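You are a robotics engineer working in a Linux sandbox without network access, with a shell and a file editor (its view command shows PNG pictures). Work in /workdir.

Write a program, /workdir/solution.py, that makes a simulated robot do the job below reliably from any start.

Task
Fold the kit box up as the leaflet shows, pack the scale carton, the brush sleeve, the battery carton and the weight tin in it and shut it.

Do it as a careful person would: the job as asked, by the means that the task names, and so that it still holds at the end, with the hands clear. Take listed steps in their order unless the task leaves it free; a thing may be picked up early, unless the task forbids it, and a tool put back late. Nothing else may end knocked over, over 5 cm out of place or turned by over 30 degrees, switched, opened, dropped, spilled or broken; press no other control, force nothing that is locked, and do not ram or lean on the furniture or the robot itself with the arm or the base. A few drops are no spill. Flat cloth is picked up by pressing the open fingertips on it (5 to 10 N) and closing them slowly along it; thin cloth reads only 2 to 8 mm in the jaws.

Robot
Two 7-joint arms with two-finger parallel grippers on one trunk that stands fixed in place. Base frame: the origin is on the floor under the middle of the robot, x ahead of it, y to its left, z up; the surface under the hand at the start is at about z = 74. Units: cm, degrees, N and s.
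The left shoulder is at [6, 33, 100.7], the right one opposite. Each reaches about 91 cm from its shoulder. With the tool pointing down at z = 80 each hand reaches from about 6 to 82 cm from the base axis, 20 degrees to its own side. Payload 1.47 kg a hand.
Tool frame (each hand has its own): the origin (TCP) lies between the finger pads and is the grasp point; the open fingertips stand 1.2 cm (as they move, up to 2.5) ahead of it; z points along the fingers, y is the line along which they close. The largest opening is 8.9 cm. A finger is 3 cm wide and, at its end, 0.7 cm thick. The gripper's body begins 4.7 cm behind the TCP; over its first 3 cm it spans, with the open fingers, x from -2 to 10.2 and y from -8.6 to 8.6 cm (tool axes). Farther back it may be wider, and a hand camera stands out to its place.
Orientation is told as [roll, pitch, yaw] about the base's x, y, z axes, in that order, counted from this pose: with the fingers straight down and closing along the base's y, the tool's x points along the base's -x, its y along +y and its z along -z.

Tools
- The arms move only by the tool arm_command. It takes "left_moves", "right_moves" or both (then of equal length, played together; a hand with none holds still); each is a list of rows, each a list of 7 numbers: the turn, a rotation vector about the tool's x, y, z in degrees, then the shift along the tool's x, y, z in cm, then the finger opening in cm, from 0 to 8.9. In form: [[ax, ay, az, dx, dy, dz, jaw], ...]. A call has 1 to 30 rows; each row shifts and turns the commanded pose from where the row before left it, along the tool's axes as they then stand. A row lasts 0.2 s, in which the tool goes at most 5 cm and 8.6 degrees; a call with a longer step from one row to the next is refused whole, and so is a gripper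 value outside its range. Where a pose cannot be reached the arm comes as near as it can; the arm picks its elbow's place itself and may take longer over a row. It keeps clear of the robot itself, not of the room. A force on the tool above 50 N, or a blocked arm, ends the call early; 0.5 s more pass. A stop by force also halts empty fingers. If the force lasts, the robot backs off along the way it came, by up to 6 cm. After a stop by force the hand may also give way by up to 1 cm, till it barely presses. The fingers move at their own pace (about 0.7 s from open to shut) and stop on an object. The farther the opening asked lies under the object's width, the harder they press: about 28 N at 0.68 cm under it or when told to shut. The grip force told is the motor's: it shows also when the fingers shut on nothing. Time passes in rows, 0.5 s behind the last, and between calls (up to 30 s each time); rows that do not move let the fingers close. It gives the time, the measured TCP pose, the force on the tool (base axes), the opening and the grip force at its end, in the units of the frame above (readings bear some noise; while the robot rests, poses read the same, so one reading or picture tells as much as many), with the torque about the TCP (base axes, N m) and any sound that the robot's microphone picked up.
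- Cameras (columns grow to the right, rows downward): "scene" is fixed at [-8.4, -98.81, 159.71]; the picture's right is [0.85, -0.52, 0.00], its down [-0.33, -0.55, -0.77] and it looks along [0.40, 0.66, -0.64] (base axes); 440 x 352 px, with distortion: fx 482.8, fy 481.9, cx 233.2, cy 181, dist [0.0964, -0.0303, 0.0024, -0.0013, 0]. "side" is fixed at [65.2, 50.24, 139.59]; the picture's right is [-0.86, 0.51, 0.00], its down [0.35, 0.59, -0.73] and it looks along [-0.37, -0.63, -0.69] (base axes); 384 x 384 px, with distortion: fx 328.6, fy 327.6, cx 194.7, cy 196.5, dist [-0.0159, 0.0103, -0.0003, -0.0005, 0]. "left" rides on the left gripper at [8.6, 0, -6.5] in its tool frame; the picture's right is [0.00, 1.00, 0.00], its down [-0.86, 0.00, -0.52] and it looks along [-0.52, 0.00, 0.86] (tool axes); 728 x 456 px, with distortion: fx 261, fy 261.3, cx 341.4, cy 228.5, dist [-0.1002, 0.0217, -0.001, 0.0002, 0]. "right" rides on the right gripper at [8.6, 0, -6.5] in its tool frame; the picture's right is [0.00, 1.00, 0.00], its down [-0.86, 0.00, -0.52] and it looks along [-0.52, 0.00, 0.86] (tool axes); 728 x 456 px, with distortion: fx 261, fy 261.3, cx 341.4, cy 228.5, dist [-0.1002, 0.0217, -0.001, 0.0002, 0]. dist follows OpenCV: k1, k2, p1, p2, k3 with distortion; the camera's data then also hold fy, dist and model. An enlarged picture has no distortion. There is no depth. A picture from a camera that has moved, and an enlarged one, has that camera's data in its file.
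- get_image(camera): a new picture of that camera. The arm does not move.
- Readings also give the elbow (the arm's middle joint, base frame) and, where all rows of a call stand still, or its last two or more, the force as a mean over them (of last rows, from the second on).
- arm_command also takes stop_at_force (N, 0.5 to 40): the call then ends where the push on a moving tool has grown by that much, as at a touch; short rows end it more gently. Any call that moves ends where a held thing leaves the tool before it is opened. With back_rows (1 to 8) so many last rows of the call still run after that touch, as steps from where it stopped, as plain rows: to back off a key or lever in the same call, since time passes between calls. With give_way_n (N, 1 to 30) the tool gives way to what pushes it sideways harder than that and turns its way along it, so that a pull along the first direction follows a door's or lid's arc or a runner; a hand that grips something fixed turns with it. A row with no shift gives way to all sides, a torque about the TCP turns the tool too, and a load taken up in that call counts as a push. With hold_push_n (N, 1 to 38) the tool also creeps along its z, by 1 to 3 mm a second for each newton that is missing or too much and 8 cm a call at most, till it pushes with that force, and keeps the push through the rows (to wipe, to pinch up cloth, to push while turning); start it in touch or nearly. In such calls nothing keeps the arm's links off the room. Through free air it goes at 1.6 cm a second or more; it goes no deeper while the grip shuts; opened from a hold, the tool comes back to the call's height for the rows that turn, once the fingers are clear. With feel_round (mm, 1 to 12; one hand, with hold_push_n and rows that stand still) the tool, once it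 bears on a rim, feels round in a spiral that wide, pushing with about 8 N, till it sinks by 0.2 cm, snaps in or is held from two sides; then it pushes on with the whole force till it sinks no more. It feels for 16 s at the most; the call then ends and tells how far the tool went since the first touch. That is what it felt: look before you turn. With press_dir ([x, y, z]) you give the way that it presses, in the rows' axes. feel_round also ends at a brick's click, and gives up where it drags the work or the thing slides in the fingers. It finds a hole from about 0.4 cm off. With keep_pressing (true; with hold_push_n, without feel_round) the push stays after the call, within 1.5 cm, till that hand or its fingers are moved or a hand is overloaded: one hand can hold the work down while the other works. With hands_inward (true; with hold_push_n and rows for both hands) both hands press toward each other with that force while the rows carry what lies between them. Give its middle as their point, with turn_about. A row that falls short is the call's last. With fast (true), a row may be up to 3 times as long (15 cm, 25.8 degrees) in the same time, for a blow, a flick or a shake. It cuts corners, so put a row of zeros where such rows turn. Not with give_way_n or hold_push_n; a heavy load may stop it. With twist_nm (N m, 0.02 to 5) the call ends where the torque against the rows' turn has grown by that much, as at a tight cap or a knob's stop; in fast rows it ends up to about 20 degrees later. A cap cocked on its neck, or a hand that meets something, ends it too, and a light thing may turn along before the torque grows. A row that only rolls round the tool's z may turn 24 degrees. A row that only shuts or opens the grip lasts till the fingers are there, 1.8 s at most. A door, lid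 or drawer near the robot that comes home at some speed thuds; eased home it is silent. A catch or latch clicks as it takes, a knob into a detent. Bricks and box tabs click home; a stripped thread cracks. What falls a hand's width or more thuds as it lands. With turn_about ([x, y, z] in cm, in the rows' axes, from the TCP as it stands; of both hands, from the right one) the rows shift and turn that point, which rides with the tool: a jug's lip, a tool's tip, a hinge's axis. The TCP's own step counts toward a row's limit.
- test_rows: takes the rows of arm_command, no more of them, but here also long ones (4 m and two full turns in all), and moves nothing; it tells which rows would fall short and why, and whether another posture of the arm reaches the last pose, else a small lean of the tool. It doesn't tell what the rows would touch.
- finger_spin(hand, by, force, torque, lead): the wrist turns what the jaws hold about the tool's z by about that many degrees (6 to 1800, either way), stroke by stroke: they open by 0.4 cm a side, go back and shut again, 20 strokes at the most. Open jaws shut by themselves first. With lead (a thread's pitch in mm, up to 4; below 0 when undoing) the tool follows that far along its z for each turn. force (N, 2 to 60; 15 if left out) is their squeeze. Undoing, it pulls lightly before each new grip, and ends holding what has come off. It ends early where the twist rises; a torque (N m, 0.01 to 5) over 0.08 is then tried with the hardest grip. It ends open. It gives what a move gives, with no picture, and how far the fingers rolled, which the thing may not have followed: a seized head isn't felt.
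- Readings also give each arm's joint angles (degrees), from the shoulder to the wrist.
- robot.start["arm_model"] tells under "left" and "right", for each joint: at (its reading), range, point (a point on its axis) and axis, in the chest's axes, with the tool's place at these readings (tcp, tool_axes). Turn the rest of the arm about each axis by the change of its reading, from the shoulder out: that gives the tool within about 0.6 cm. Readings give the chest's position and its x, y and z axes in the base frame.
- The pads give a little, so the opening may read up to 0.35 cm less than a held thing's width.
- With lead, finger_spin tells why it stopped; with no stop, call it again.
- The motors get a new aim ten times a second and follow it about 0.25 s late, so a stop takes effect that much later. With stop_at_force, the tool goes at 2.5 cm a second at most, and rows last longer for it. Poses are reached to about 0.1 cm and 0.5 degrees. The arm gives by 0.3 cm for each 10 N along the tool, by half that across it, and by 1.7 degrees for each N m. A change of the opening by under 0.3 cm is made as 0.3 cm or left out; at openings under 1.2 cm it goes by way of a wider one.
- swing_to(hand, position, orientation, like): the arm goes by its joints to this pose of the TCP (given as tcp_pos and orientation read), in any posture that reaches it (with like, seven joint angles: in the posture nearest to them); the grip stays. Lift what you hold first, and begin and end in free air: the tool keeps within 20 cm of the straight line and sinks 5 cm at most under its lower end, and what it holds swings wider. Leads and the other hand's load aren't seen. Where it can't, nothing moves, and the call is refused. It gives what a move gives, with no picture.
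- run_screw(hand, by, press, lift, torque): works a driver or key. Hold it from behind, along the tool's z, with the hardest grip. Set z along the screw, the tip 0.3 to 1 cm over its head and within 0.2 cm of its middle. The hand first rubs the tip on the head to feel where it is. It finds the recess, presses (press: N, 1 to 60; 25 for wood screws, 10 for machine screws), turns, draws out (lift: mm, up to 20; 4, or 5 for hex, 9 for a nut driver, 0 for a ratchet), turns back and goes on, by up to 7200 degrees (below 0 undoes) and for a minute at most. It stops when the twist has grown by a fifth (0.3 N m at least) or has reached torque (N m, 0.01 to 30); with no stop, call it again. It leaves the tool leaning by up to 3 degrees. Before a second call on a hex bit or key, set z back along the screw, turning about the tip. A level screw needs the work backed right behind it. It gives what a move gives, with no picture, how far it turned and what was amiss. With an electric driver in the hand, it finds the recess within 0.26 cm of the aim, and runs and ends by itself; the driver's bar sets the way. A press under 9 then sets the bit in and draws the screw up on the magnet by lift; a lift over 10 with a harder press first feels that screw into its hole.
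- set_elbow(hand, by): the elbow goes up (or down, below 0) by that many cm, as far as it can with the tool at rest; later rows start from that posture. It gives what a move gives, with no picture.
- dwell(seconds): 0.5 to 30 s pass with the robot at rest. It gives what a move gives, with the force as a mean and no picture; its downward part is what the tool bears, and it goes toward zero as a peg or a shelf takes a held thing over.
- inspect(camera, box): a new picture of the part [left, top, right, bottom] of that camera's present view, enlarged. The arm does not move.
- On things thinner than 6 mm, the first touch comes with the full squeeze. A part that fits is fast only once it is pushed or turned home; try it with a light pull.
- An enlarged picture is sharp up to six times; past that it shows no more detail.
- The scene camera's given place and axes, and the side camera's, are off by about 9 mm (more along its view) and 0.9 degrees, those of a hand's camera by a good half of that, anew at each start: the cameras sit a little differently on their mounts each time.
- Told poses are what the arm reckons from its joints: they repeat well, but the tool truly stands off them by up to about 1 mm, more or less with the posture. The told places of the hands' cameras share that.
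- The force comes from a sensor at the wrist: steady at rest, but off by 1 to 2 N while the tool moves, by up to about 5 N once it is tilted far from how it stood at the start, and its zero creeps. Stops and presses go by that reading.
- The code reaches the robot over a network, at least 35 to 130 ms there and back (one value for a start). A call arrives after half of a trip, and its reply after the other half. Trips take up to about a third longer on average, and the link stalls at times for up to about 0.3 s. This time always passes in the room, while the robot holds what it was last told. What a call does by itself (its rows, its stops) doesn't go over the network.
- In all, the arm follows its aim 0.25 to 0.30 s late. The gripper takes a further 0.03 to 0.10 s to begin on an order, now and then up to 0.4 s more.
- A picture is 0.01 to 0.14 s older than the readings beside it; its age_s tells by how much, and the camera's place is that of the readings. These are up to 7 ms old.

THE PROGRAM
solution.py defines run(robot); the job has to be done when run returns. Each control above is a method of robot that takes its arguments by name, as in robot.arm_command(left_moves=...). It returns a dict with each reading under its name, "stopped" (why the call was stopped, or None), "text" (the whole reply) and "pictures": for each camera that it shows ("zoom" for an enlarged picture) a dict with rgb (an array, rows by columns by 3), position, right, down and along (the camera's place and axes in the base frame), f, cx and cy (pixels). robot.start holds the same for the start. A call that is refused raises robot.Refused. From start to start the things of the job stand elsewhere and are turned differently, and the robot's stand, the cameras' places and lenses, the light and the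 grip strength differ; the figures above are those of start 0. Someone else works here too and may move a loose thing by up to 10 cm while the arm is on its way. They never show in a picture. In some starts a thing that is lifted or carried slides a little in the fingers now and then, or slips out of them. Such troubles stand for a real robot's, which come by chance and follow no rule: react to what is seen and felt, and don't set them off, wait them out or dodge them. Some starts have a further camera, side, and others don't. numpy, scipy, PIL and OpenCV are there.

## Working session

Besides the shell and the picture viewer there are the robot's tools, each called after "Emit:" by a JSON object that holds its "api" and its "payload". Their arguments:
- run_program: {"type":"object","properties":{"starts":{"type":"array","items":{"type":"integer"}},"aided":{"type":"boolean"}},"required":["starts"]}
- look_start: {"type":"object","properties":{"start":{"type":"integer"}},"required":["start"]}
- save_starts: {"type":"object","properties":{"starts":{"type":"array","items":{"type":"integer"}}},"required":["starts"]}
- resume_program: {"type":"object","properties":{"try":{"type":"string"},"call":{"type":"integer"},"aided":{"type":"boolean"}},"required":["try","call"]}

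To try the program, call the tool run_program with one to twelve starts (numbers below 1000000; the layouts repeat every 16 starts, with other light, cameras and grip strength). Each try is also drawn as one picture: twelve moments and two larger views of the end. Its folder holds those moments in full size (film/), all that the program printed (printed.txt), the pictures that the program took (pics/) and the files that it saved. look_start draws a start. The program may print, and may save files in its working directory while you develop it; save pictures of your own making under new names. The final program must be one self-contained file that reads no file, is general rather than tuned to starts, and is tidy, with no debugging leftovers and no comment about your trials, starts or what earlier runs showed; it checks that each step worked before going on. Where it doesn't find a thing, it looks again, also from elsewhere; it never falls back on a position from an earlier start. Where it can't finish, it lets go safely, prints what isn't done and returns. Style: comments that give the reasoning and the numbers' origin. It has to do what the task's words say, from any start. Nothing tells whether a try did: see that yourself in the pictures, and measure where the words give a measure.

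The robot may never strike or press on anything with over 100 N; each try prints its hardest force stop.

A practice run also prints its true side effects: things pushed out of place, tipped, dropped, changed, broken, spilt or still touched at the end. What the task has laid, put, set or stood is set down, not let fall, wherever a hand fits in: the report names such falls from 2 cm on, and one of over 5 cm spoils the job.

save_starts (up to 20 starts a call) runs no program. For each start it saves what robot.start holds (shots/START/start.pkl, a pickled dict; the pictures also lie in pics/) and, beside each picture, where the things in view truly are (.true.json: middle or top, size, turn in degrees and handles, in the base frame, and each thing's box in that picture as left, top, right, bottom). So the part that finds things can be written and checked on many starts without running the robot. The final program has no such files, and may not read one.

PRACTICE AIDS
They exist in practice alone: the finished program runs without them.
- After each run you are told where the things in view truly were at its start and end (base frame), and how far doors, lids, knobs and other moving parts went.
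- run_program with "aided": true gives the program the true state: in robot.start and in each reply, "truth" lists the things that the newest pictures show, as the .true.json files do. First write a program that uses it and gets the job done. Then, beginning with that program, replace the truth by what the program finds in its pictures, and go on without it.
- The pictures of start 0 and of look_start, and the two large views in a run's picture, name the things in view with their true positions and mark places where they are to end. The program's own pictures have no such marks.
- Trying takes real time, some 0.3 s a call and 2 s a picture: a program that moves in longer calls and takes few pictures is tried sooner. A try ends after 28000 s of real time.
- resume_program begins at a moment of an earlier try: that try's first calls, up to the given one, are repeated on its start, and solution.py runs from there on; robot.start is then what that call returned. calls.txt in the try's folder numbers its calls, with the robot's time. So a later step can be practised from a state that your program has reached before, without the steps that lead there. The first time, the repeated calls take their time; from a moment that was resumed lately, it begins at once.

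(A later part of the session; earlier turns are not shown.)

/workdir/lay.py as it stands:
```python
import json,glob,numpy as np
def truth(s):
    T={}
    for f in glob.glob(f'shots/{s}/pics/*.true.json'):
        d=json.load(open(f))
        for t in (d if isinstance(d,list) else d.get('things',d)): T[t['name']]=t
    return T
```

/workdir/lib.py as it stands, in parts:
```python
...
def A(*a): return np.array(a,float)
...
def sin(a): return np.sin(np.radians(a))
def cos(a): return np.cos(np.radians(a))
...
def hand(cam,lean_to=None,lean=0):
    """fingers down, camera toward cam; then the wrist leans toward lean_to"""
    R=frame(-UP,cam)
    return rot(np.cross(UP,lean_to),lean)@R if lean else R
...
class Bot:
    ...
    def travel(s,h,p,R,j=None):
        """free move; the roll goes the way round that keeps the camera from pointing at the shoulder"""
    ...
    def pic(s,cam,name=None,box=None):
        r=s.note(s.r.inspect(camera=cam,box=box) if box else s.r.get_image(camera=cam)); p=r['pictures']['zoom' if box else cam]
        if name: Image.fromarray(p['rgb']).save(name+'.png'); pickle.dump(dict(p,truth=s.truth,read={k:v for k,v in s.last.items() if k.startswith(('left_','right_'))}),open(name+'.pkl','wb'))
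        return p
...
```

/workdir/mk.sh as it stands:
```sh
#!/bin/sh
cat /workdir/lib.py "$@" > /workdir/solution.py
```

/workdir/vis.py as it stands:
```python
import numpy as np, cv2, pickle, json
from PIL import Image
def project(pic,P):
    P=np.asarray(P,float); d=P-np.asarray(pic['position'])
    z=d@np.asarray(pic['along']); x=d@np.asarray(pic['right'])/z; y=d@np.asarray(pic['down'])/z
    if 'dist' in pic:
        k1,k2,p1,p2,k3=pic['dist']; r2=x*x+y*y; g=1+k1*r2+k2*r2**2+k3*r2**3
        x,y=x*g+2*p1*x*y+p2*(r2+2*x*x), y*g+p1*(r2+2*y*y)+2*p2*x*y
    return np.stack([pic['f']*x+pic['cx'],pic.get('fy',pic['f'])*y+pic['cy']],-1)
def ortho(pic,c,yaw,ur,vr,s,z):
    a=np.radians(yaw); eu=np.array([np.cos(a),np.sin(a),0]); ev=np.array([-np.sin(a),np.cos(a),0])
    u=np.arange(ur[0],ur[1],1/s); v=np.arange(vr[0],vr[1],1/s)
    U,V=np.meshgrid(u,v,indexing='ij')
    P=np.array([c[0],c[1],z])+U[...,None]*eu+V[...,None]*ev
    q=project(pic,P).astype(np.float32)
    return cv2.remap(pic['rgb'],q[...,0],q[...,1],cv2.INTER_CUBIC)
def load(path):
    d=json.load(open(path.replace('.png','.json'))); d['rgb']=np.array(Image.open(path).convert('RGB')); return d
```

```bash
cd /workdir && cat runs/057_start7/printed.txt | cut -c1-200 | tail -70; ls runs/057_start7 runs/057_start7/pics | head -40; cat last.sh; cat mont.py
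```

```text
stroke 13 25 14.5 None t593 [ -1.9 -29.4   4.3] F [ -0. -12.   0.] w4.24 g6 iw=95 lbe=86 llw=86 ls=89 lf=23 rbe=86 rlw=88 rs=89 box=(45.4, -8.0, 178, 0)
stroke 13 40 14.5 None t595 [ -1.9 -28.8   5.3] F [ -1. -10.   3.] w4.2 g5 lf=38
stroke 5 35 4.4 None t609 [ -2.  -28.8   4.8] F [ 1. -4. -2.] w4.04 g1 lf=41
stroke 5 62 4.4 None t612 [ -2.  -27.4   6.2] F [-1. -3. -2.] w4.04 g2 lf=64
122 None t623 [ -2.  -26.9   5.3] F [ 0. -2.  1.] w0.0 g20 lf=119
rest t635 [ -2.  -29.7  10.9] F [-1.  0. -0.] w0.0 g20 lf=70
unhold t639 [ -0.8 -15.3  14.4] F [ 0.  1. -0.] w0.0 g20 wt=84 box=(45.1, -7.4, 178, 0)
hold t648 [3.1 7.2 3. ] F [-13.   7.  36.] w0.0 g19 fw=90 lfe=90 rfe=90 box=(45.4, -5.2, 179, 0)
grip t654 [ -2.  -28.5   4.8] F [-4. -2.  8.] w0.33 g22 lf=75
lifted t659 [ -2.  -16.7  19.8] F [ 0. -1.  2.] w0.33 g22 lid=11 lf=68 box=(45.5, -5.3, 179, 0)
back t665 [ -2.  -24.7  13.3] F [ 1. -2.  1.] w0.33 g22 lid=3 lf=73
rest t667 [ -2.  -23.9  18.2] F [-1.  1.  0.] w4.0 g0 lid=0 lf=71
110 t680 [-3.3 -5.4 19.1] F [-0. -1.  1.] w0.0 g20 lbe=90 lid=16 box=(45.6, -5.1, 179, 0)
held t690 [-3.3 -5.4 19.1] F [ 0. -1.  0.] w0.0 g20 
rest t694 [ -3.4 -24.3  18.2] F [-1. -0.  0.] w0.0 g21 lbe=86 lid=5 box=(45.7, -5.1, 179, 0)
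unhold t698 [ 3.1  4.4 15.9] F [ 0.  0. -0.] w0.0 g21 box=(45.4, -5.0, 179, 0)
grip scale carton t706 [ 8.8 18.3  3.9] F [-0. -0. -0.] w5.56 g7 
weight [-0.1  0.   1.2]
over t714 [-3.8 -0.3 11.9] F [-0. -0. -1.] w5.56 g7 bw=35
down stopped in row 4 (left hand): the force on the tool changed by as much as was asked; the commanded pose now lies on the row's line, as far along as the tool got t717 [-3.8 -0.3  3.3] F [ 0. -1. -
up t720 [-3.8 -0.3 11.3] F [-0. -0. -0.] w6.24 g0 
[-3.7  -0.26  1.3 ] -91.0
grip brush sleeve t729 [ 1.6 18.1  5. ] F [ 5.  1. 13.] w1.96 g3 
weight [ 4.9  0.5 13.2]
grip brush sleeve t741 [ 2.8 17.9  4.2] F [-0. -0. -0.] w2.16 g6 
weight [-0.2  0.   0.3]
over t749 [ 1.9 -0.2 12.2] F [-0. -0. -1.] w2.16 g7 
down stopped in row 4 (left hand): the force on the tool changed by as much as was asked; the commanded pose now lies on the row's line, as far along as the tool got t752 [ 1.9 -0.3  3.6] F [-0. -0. -
up t755 [ 1.9 -0.2 11.6] F [-1. -0. -0.] w2.83 g0 
[ 2.   -0.27  1.1 ] -91.0
grip battery carton t763 [-5.2 19.   4.2] F [-0. -0. -0.] w2.41 g18 
weight [0.  0.1 0.7]
over t772 [ 5.9 -3.2 12.2] F [-0. -0. -1.] w2.41 g19 
down stopped in row 4 (left hand): the force on the tool changed by as much as was asked; the commanded pose now lies on the row's line, as far along as the tool got t776 [ 5.9 -3.1  3.6] F [ 0. -0. -
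up t778 [ 5.8 -3.1 11.6] F [-0. -0. -0.] w3.0 g0 
[ 6.06 -3.19  1.1 ] 179.0
grip weight tin t788 [-11.6  16.9   4.1] F [ 0. -0.  0.] w4.2 g19 
weight [ 0.1 -0.3  1.7]
over t799 [ 5.9  1.9 12. ] F [-0. -0. -1.] w4.2 g19 
down stopped in row 4 (left hand): the force on the tool changed by as much as was asked; the commanded pose now lies on the row's line, as far along as the tool got t802 [6.  1.8 3.5] F [ 0. -0. -0.]
up t805 [ 6.   1.9 11.5] F [-0. -0. -0.] w4.8 g0 
[6.07 1.81 1.2 ] 179.0
hold t815 [3.3 7.  8.3] F [-1.  1. 34.] w0.0 g19 box=(45.7, -5.1, 179, 0)
100 t823 [-3.5 -7.  19.7] F [-1. -0.  0.] w0.0 g20 lid=11
124 None t827 [-3.5 -2.3 17.5] F [-1. -1.  1.] w0.0 g21 lid=33
off t829 [2.2 7.5 8.6] F [0. 0. 0.] w0.0 g18 
140 None t834 [-3.6 -0.3 14.9] F [ 0. -1.  1.] w0.0 g20 lid=49 rbe=90 box=(45.6, -4.9, 178, 0)
156 None t836 [-3.6  0.9 12. ] F [ 0. -1.  1.] w0.0 g20 bw=90 lid=65 box=(45.6, -4.8, 177, 0)
tuck t839 [3.1 7.9 8.3] F [-1.  2.  0.] w0.0 g19 llw=87 lid=64 lf=109
162 None t841 [-3.5  1.2 10.9] F [ 0. -2.  3.] w0.0 g21 lid=72 lf=112
168 None t842 [-3.5  1.3  9.9] F [-1. -4.  5.] w0.0 g21 bw=89 llw=88 lid=78 lf=113
off t845 [ 3.1 15.1 13.4] F [ 0. -0. -0.] w0.0 g19 lid=80 lf=96
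5 t847 [-3.6  1.2  9.1] F [-1. -1.  2.] w0.0 g20 bw=87 lid=86 lf=92 rbe=89
10 t850 [-3.6  1.2  7.6] F [-0. -0.  3.] w0.0 g20 bw=88 lid=94 lf=86 rbe=90 rs=90
20 t852 [-3.6  1.3  7.3] F [-7. -2. 20.] w0.0 g20 bw=89
20 t854 [-3.6  1.2  7.3] F [-1. -1. 19.] w0.0 g20 bw=88 lid=95 lf=85
held t865 [-3.6  1.2  7.3] F [-1. -1. 19.] w0.0 g20 
end t872 [-4.   1.  21.3] F [-1. -1.  0.] w0.0 g20 ls=90 box=(45.5, -4.9, 177, 0)
end t902 [-3.9  1.1 21.3] F [-0. -1.  0.] w0.0 g20 
runs/057_start7:
calls.txt
film
film.png
pics
printed.txt
solution.py
tuck.pkl
tuck.png

runs/057_start7/pics:
290_scene.json
290_scene.png
348_scene.json
348_scene.png
351_left.json
351_left.png
368_left.json
368_left.png
380_left.json
380_left.png
397_left.json
397_left.png
415_left.json
415_left.png
443_right.json
443_right.png
448_right.json
448_right.png
463_right.json
463_right.png
#!/bin/sh
ls -d /workdir/runs/* | tail -${1:-1} | head -1
import sys,glob
from PIL import Image, ImageDraw
def mont(files,out='v/m.png',cols=2,w=728):
    ims=[Image.open(f).convert('RGB') for f in files]
    ims=[im.resize((w,int(im.size[1]*w/im.size[0])),Image.LANCZOS) for im in ims]
    h=max(i.size[1] for i in ims); rows=(len(ims)+cols-1)//cols
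    W=Image.new('RGB',(w*cols,h*rows))
    for k,(im,f) in enumerate(zip(ims,files)):
        ImageDraw.Draw(im).text((3,3),f.split('/')[-1],fill=(255,255,0)); W.paste(im,((k%cols)*w,(k//cols)*h))
    W.save(out)
if __name__=='__main__':
    cols,w=int(sys.argv[1]),int(sys.argv[2]); mont(sys.argv[3:],cols=cols,w=w)
```

View /workdir/start0/pics/000_scene.png

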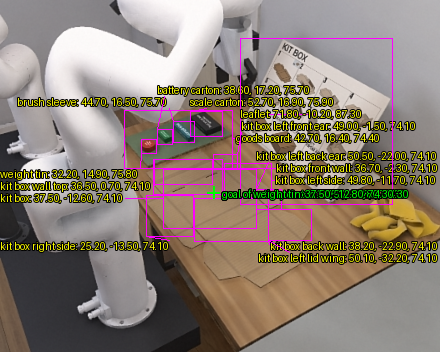

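View /workdir/start0/pics/000_right.png

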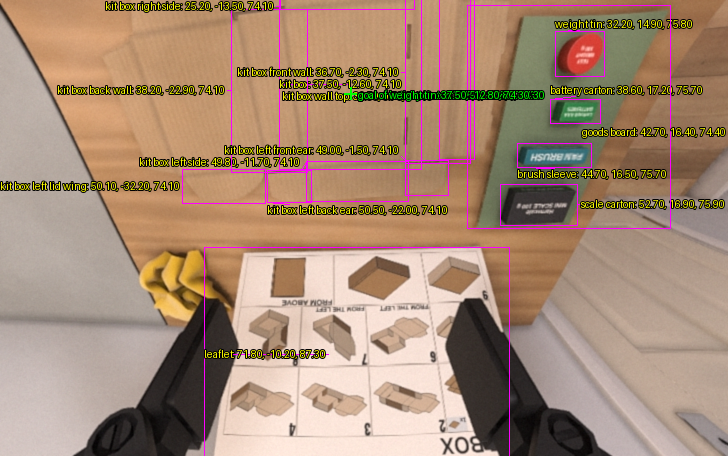

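```bash
cd /workdir && python3 -c "
from lay import *
import pickle
T=truth(0)
for n,t in T.items():
    if not n.startswith('kit box ') or n in('kit box inside','kit box lid'): print(n,{k:v for k,v in t.items() if k not in('name','box')})
for s in range(16):
    T=truth(s); st=pickle.load(open(f'shots/{s}/start.pkl','rb'))
    k=T['kit box']; b=T['goods board']; l=T['leaflet']
    print(s,'box',k['centre'],round((k['yaw']+360)%360-180),'board',b['centre'][:2],b['yaw'],'leaf',l['centre'],l['yaw'],[ (n,t['centre'][:2]) for n,t in T.items() if not n.startswith('kit box') and n not in('goods board','leaflet','scale carton','brush sleeve','battery carton','weight tin')],st['chest position'],list(st['pictures']))
"
```

```text
kit box {'centre': [37.5, -12.6, 74.1], 'size': [19.3, 15.3, 0.3], 'yaw': -176.0, 'tilt': 0, 'foot_top_z': [74.0, 74.3]}
scale carton {'centre': [52.7, 16.9, 75.9], 'size': [10.0, 5.6, 2.1], 'yaw': -87.0, 'tilt': 0, 'foot_top_z': [74.9, 77.0]}
kit box inside {'top': [37.5, -12.8, 74.3], 'size': [16.6, 11.6], 'yaw': -176.0}
brush sleeve {'centre': [44.7, 16.5, 75.7], 'size': [9.6, 2.2, 1.7], 'yaw': -87.0, 'tilt': 0, 'foot_top_z': [74.9, 76.6]}
battery carton {'centre': [38.6, 17.2, 75.7], 'size': [4.8, 2.4, 1.7], 'yaw': -87.0, 'tilt': 0, 'foot_top_z': [74.9, 76.6]}
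weight tin {'centre': [32.2, 14.9, 75.8], 'size': [4.2, 4.2, 1.9], 'yaw': -87.0, 'tilt': 0, 'foot_top_z': [74.9, 76.8]}
goods board {'centre': [42.7, 16.4, 74.4], 'size': [17.0, 29.0, 0.9], 'yaw': -87.0, 'tilt': 0, 'foot_top_z': [74.0, 74.9]}
leaflet {'centre': [71.8, -10.2, 87.3], 'size': [42.0, 19.3, 26.5], 'yaw': -88.0, 'tilt': 0, 'foot_top_z': [74.0, 100.5]}
0 box [37.5, -12.6, 74.1] 4 board [42.7, 16.4] -87.0 leaf [71.8, -10.2, 87.3] -88.0 [] [-0.02, 0.0, 100.69] ['scene', 'right', 'left', 'side']Traceback (most recent call last):
  File "<string>", line 9, in <module>
    k=T['kit box']; b=T['goods board']; l=T['leaflet']
                                          ~^^^^^^^^^^^
KeyError: 'leaflet'
```

```bash
cd /workdir && python3 - <<'E'
import pickle, numpy as np
from PIL import Image
from vis import *
ims=[]
for s in range(16):
    st=pickle.load(open(f'shots/{s}/start.pkl','rb'))
    acc=[]
    for c in('right','left'):
        p=st['pictures'][c]
        acc.append(ortho(p,(0,0),0,(10,85),(-65,40),4,74.2))
    o=np.where(acc[0].sum(-1,keepdims=True)>0,acc[0],acc[1])
    ims.append(o[::-1,::-1])
W=np.vstack([np.hstack(ims[i*4:i*4+4]) for i in range(4)])
Image.fromarray(W).save('v/m.png'); print(W.shape)
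E
```

```text
(1200, 1680, 3)
```

View /workdir/v/m.png

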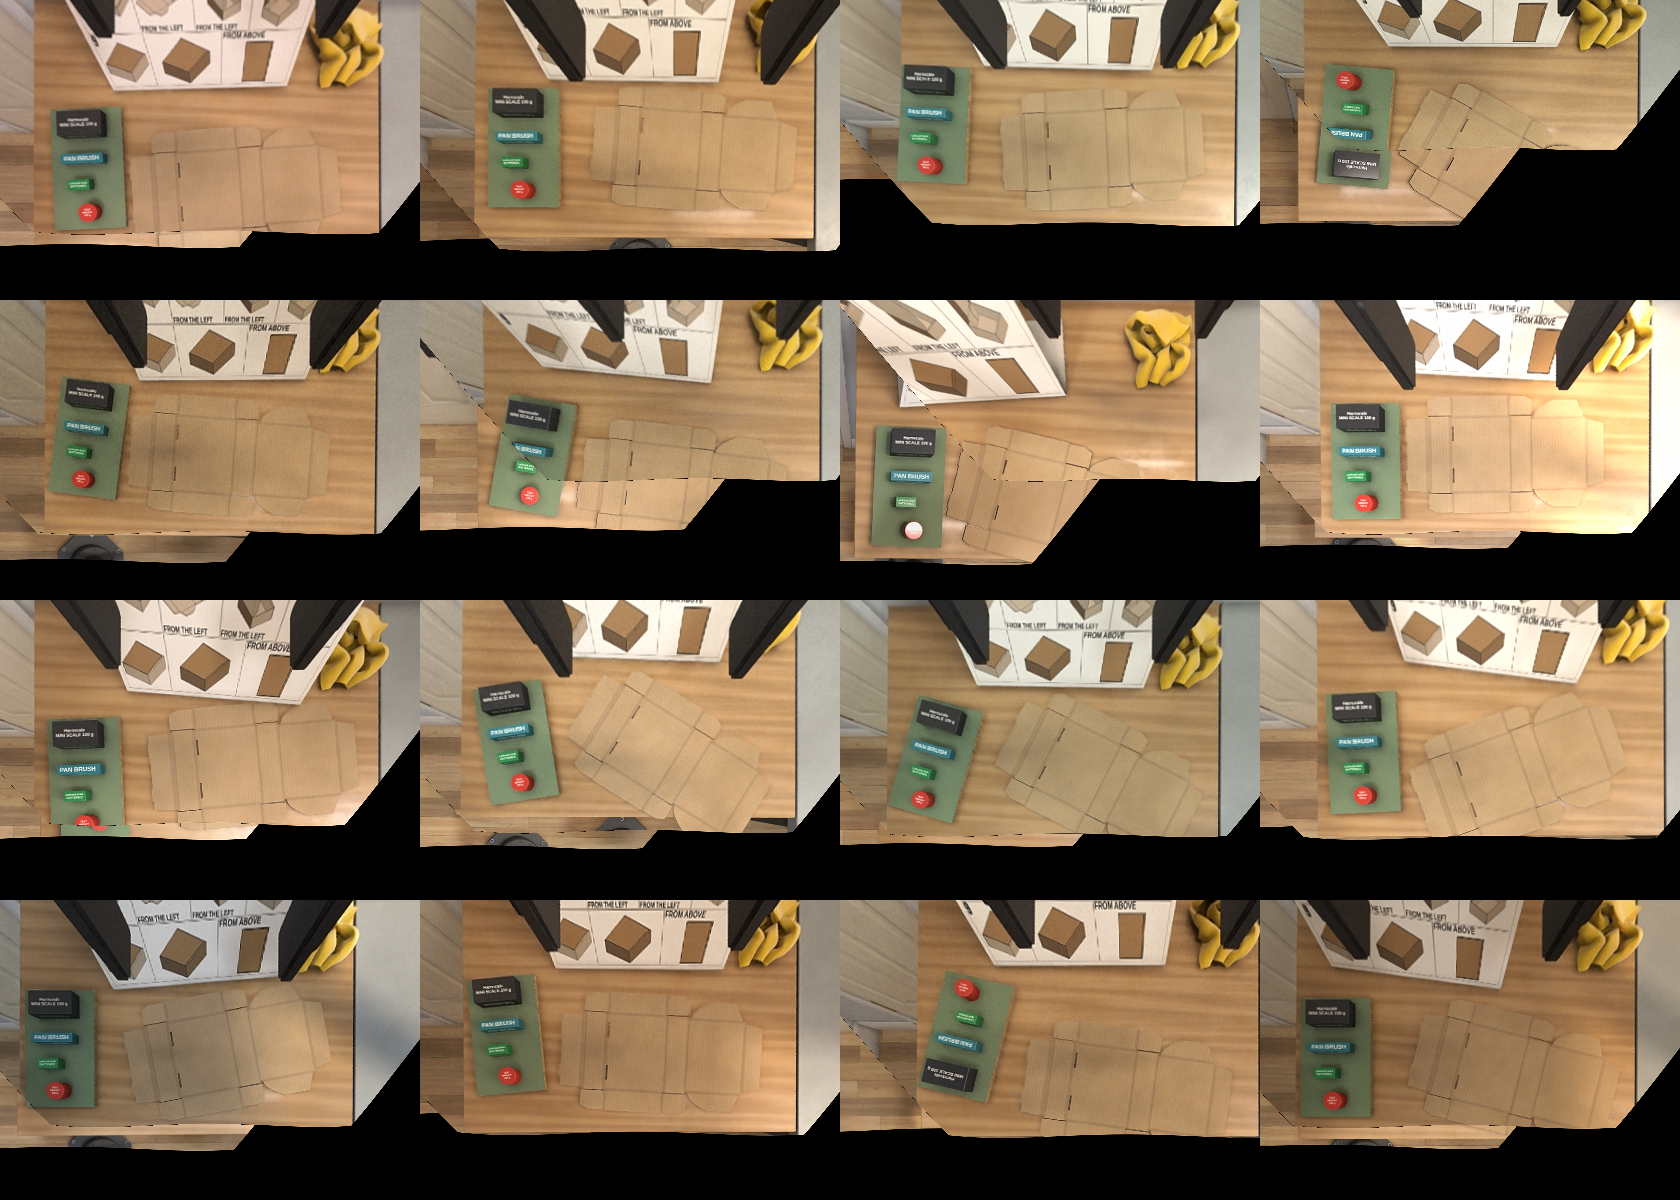

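```bash
cd /workdir && python3 mont.py 2 728 runs/057_start7/pics/351_left.png runs/057_start7/pics/397_left.png runs/057_start7/pics/443_right.png runs/057_start7/pics/463_right.png runs/049_start7/iw.png runs/049_start7/up.png; ls runs/049_start7 runs/041_start7
```

```text
runs/041_start7:
calls.txt
film
film.png
p120.pkl
p120.png
p90.pkl
p90.png
pics
pre.pkl
pre.png
printed.txt
shut.pkl
shut.png
solution.py
up.pkl
up.png

runs/049_start7:
calls.txt
film
film.png
iw.pkl
iw.png
pics
printed.txt
solution.py
up.pkl
up.png
```

View /workdir/v/m.png

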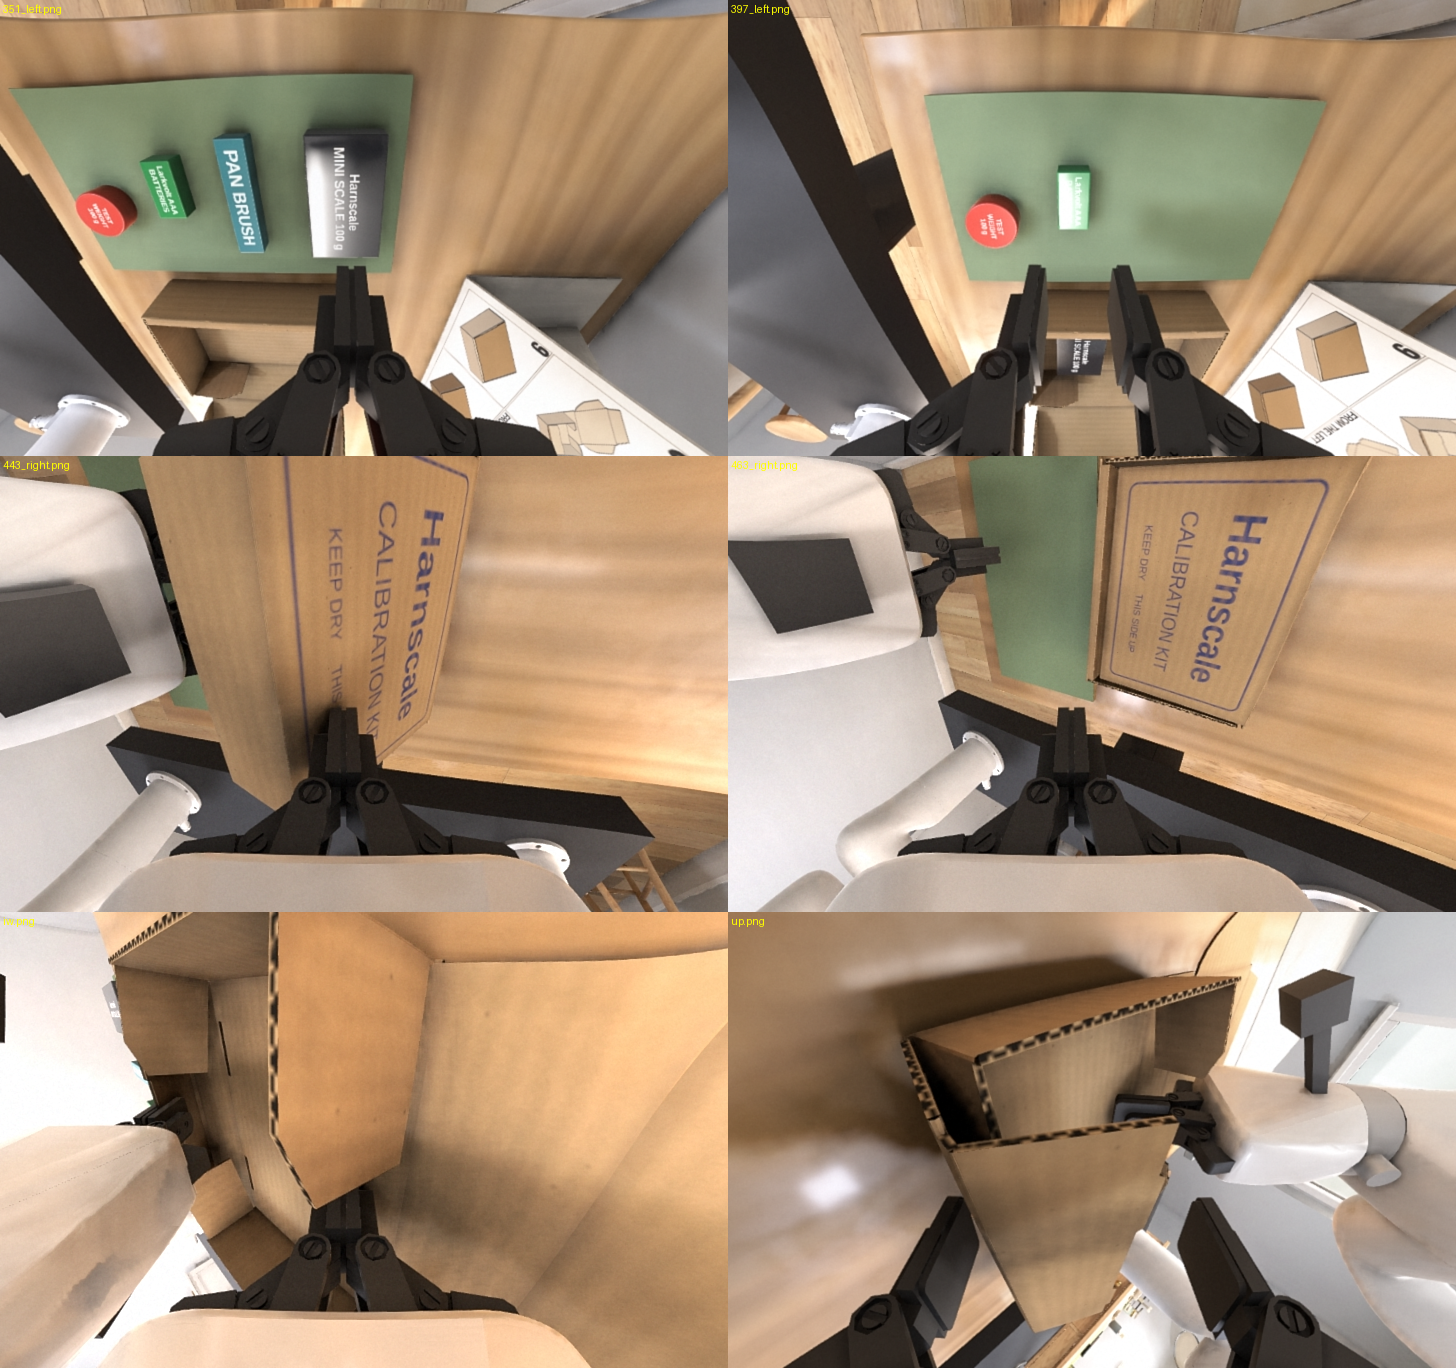

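```bash
cd /workdir && python3 - <<'E'
from lay import *
import pickle
for s in range(16):
    T=truth(s); st=pickle.load(open(f'shots/{s}/start.pkl','rb'))
    k=T['kit box']; b=T['goods board']; l=T.get('leaflet')
    a=np.radians(b['yaw']); e=np.array([np.cos(a),np.sin(a)]); n=np.array([-e[1],e[0]])
    C=np.array([np.array(b['centre'][:2])+i*8.5*e+j*14.5*n for i in(-1,1) for j in(-1,1)])
    print(s,'box',k['centre'],round((k['yaw']+360)%360-180),'board',b['centre'][:2],b['yaw'],'ymin %.1f'%C[:,1].min(),'leaf',l and (l['centre'][:2],l['yaw']),st['chest position'],len(st['pictures']),st['left_tcp_pos'],st['right_tcp_pos'])
E
```

```text
0 box [37.5, -12.6, 74.1] 4 board [42.7, 16.4] -87.0 ymin 7.2 leaf ([71.8, -10.2], -88.0) [-0.02, 0.0, 100.69] 4 [40.83, 21.64, 106.58] [44.07, -14.07, 105.73]
1 box [48.1, -22.7, 74.1] -4 board [47.7, 12.6] -89.0 ymin 3.8 leaf None [0.0, -0.01, 100.72] 4 [42.7, 17.8, 108.06] [39.47, -24.13, 104.7]
2 box [47.2, -19.6, 74.1] 3 board [53.4, 16.1] -93.0 ymin 6.9 leaf None [-0.01, -0.0, 100.7] 4 [55.17, 29.97, 97.52] [45.13, -23.36, 101.58]
3 box [45.6, -14.4, 74.1] -29 board [53.8, 16.4] 85.0 ymin 6.7 leaf ([82.9, -13.1], -91.0) [-0.01, -0.02, 100.7] 4 [45.1, 27.21, 102.02] [62.91, -17.37, 97.41]Traceback (most recent call last):
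  File "<stdin>", line 5, in <module>
KeyError: 'goods board'
```

```bash
cd /workdir && python3 - <<'E'
from lay import *
import pickle
for s in range(16):
    T=truth(s); st=pickle.load(open(f'shots/{s}/start.pkl','rb'))
    k=T['kit box']; b=T.get('goods board'); l=T.get('leaflet')
    print(s,'box',k['centre'],round((k['yaw']+360)%360-180),'board',b and (b['centre'][:2],b['yaw']),'leaf',l and (l['centre'][:2],l['yaw']),len(st['pictures']),np.round(st['left_tcp_pos']),np.round(st['right_tcp_pos']),st['left_orientation'][2],st['right_orientation'][2])
E
```

```text
0 box [37.5, -12.6, 74.1] 4 board ([42.7, 16.4], -87.0) leaf ([71.8, -10.2], -88.0) 4 [ 41.  22. 107.] [ 44. -14. 106.] -0.1 -0.1
1 box [48.1, -22.7, 74.1] -4 board ([47.7, 12.6], -89.0) leaf None 4 [ 43.  18. 108.] [ 39. -24. 105.] 0.1 0.0
2 box [47.2, -19.6, 74.1] 3 board ([53.4, 16.1], -93.0) leaf None 4 [55. 30. 98.] [ 45. -23. 102.] 0.1 -0.2
3 box [45.6, -14.4, 74.1] -29 board ([53.8, 16.4], 85.0) leaf ([82.9, -13.1], -91.0) 4 [ 45.  27. 102.] [ 63. -17.  97.] -0.1 0.0
4 box [46.3, -10.5, 74.1] -4 board None leaf None 4 [ 38.  27. 108.] [ 44. -14. 106.] 0.0 0.0
5 box [39.7, -18.9, 74.1] -7 board ([46.3, 11.7], -100.0) leaf ([76.3, -12.6], -96.0) 4 [ 45.  13. 104.] [ 56. -29. 100.] 0.0 0.2
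6 box [35.8, -7.3, 74.1] -14 board ([38.4, 22.5], -92.0) leaf ([68.8, 4.4], -87.0) 4 [ 37.  35. 108.] [ 55. -33.  97.] -0.1 -0.1
7 box [46.5, -15.5, 74.1] 1 board None leaf None 4 [ 41.  21. 108.] [ 43. -17. 101.] -0.1 0.1
8 box [43.6, -17.0, 74.2] 5 board ([40.5, 17.2], -88.0) leaf ([69.9, -14.3], -94.0) 4 [ 43.  18. 105.] [ 45. -11. 100.] 0.1 0.0
9 box [49.1, -16.9, 74.1] -32 board ([49.4, 15.9], -81.0) leaf None 4 [ 40.  23. 104.] [ 43. -16. 103.] -0.1 0.1
10 box [43.1, -18.7, 74.1] -26 board ([44.7, 17.0], -106.0) leaf None 4 [ 41.  22. 105.] [ 43. -17. 105.] 0.0 0.0
11 box [39.6, -18.1, 74.1] 19 board ([46.2, 13.4], -88.0) leaf None 4 [44. 14. 99.] [ 43. -18. 107.] 0.1 0.0
12 box [46.6, -11.2, 74.1] 11 board None leaf None 4 [ 40.  23. 106.] [ 45. -12. 101.] -0.1 0.0
13 box [46.0, -13.6, 74.1] -3 board ([50.3, 18.8], -85.0) leaf None 4 [ 48.  27. 103.] [ 44. -15. 106.] 0.1 0.0
14 box [38.4, -25.4, 74.1] -8 board ([50.2, 7.4], 77.0) leaf None 4 [ 44.  15. 102.] [ 43. -32. 105.] 0.1 0.0
15 box [43.2, -17.9, 74.1] -14 board ([45.5, 19.8], -89.0) leaf None 4 [ 41.  22. 107.] [ 45. -11. 103.] -0.1 0.0
```

```bash
cd /workdir
cat > exp/e14.py <<'E'
def run(robot):
    b=Bot(robot)
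    park={'left':A(36,28,104),'right':A(36,-42,104)}
    b.travel('left',park['left'],hand(-U),8.9)
    for h,y in(('right',-18),('left',-10)):
        b.travel(h,A(36,y,104),hand(-U),8.9); b.pic(h,h+'A')
        b.travel(h,A(48,y,104),hand(U),8.9); b.pic(h,h+'B')
        b.travel(h,park[h],hand(V if h=='left' else -V),8.9)
E
./mk.sh exp/e14.py
```

```text
(no output)
```

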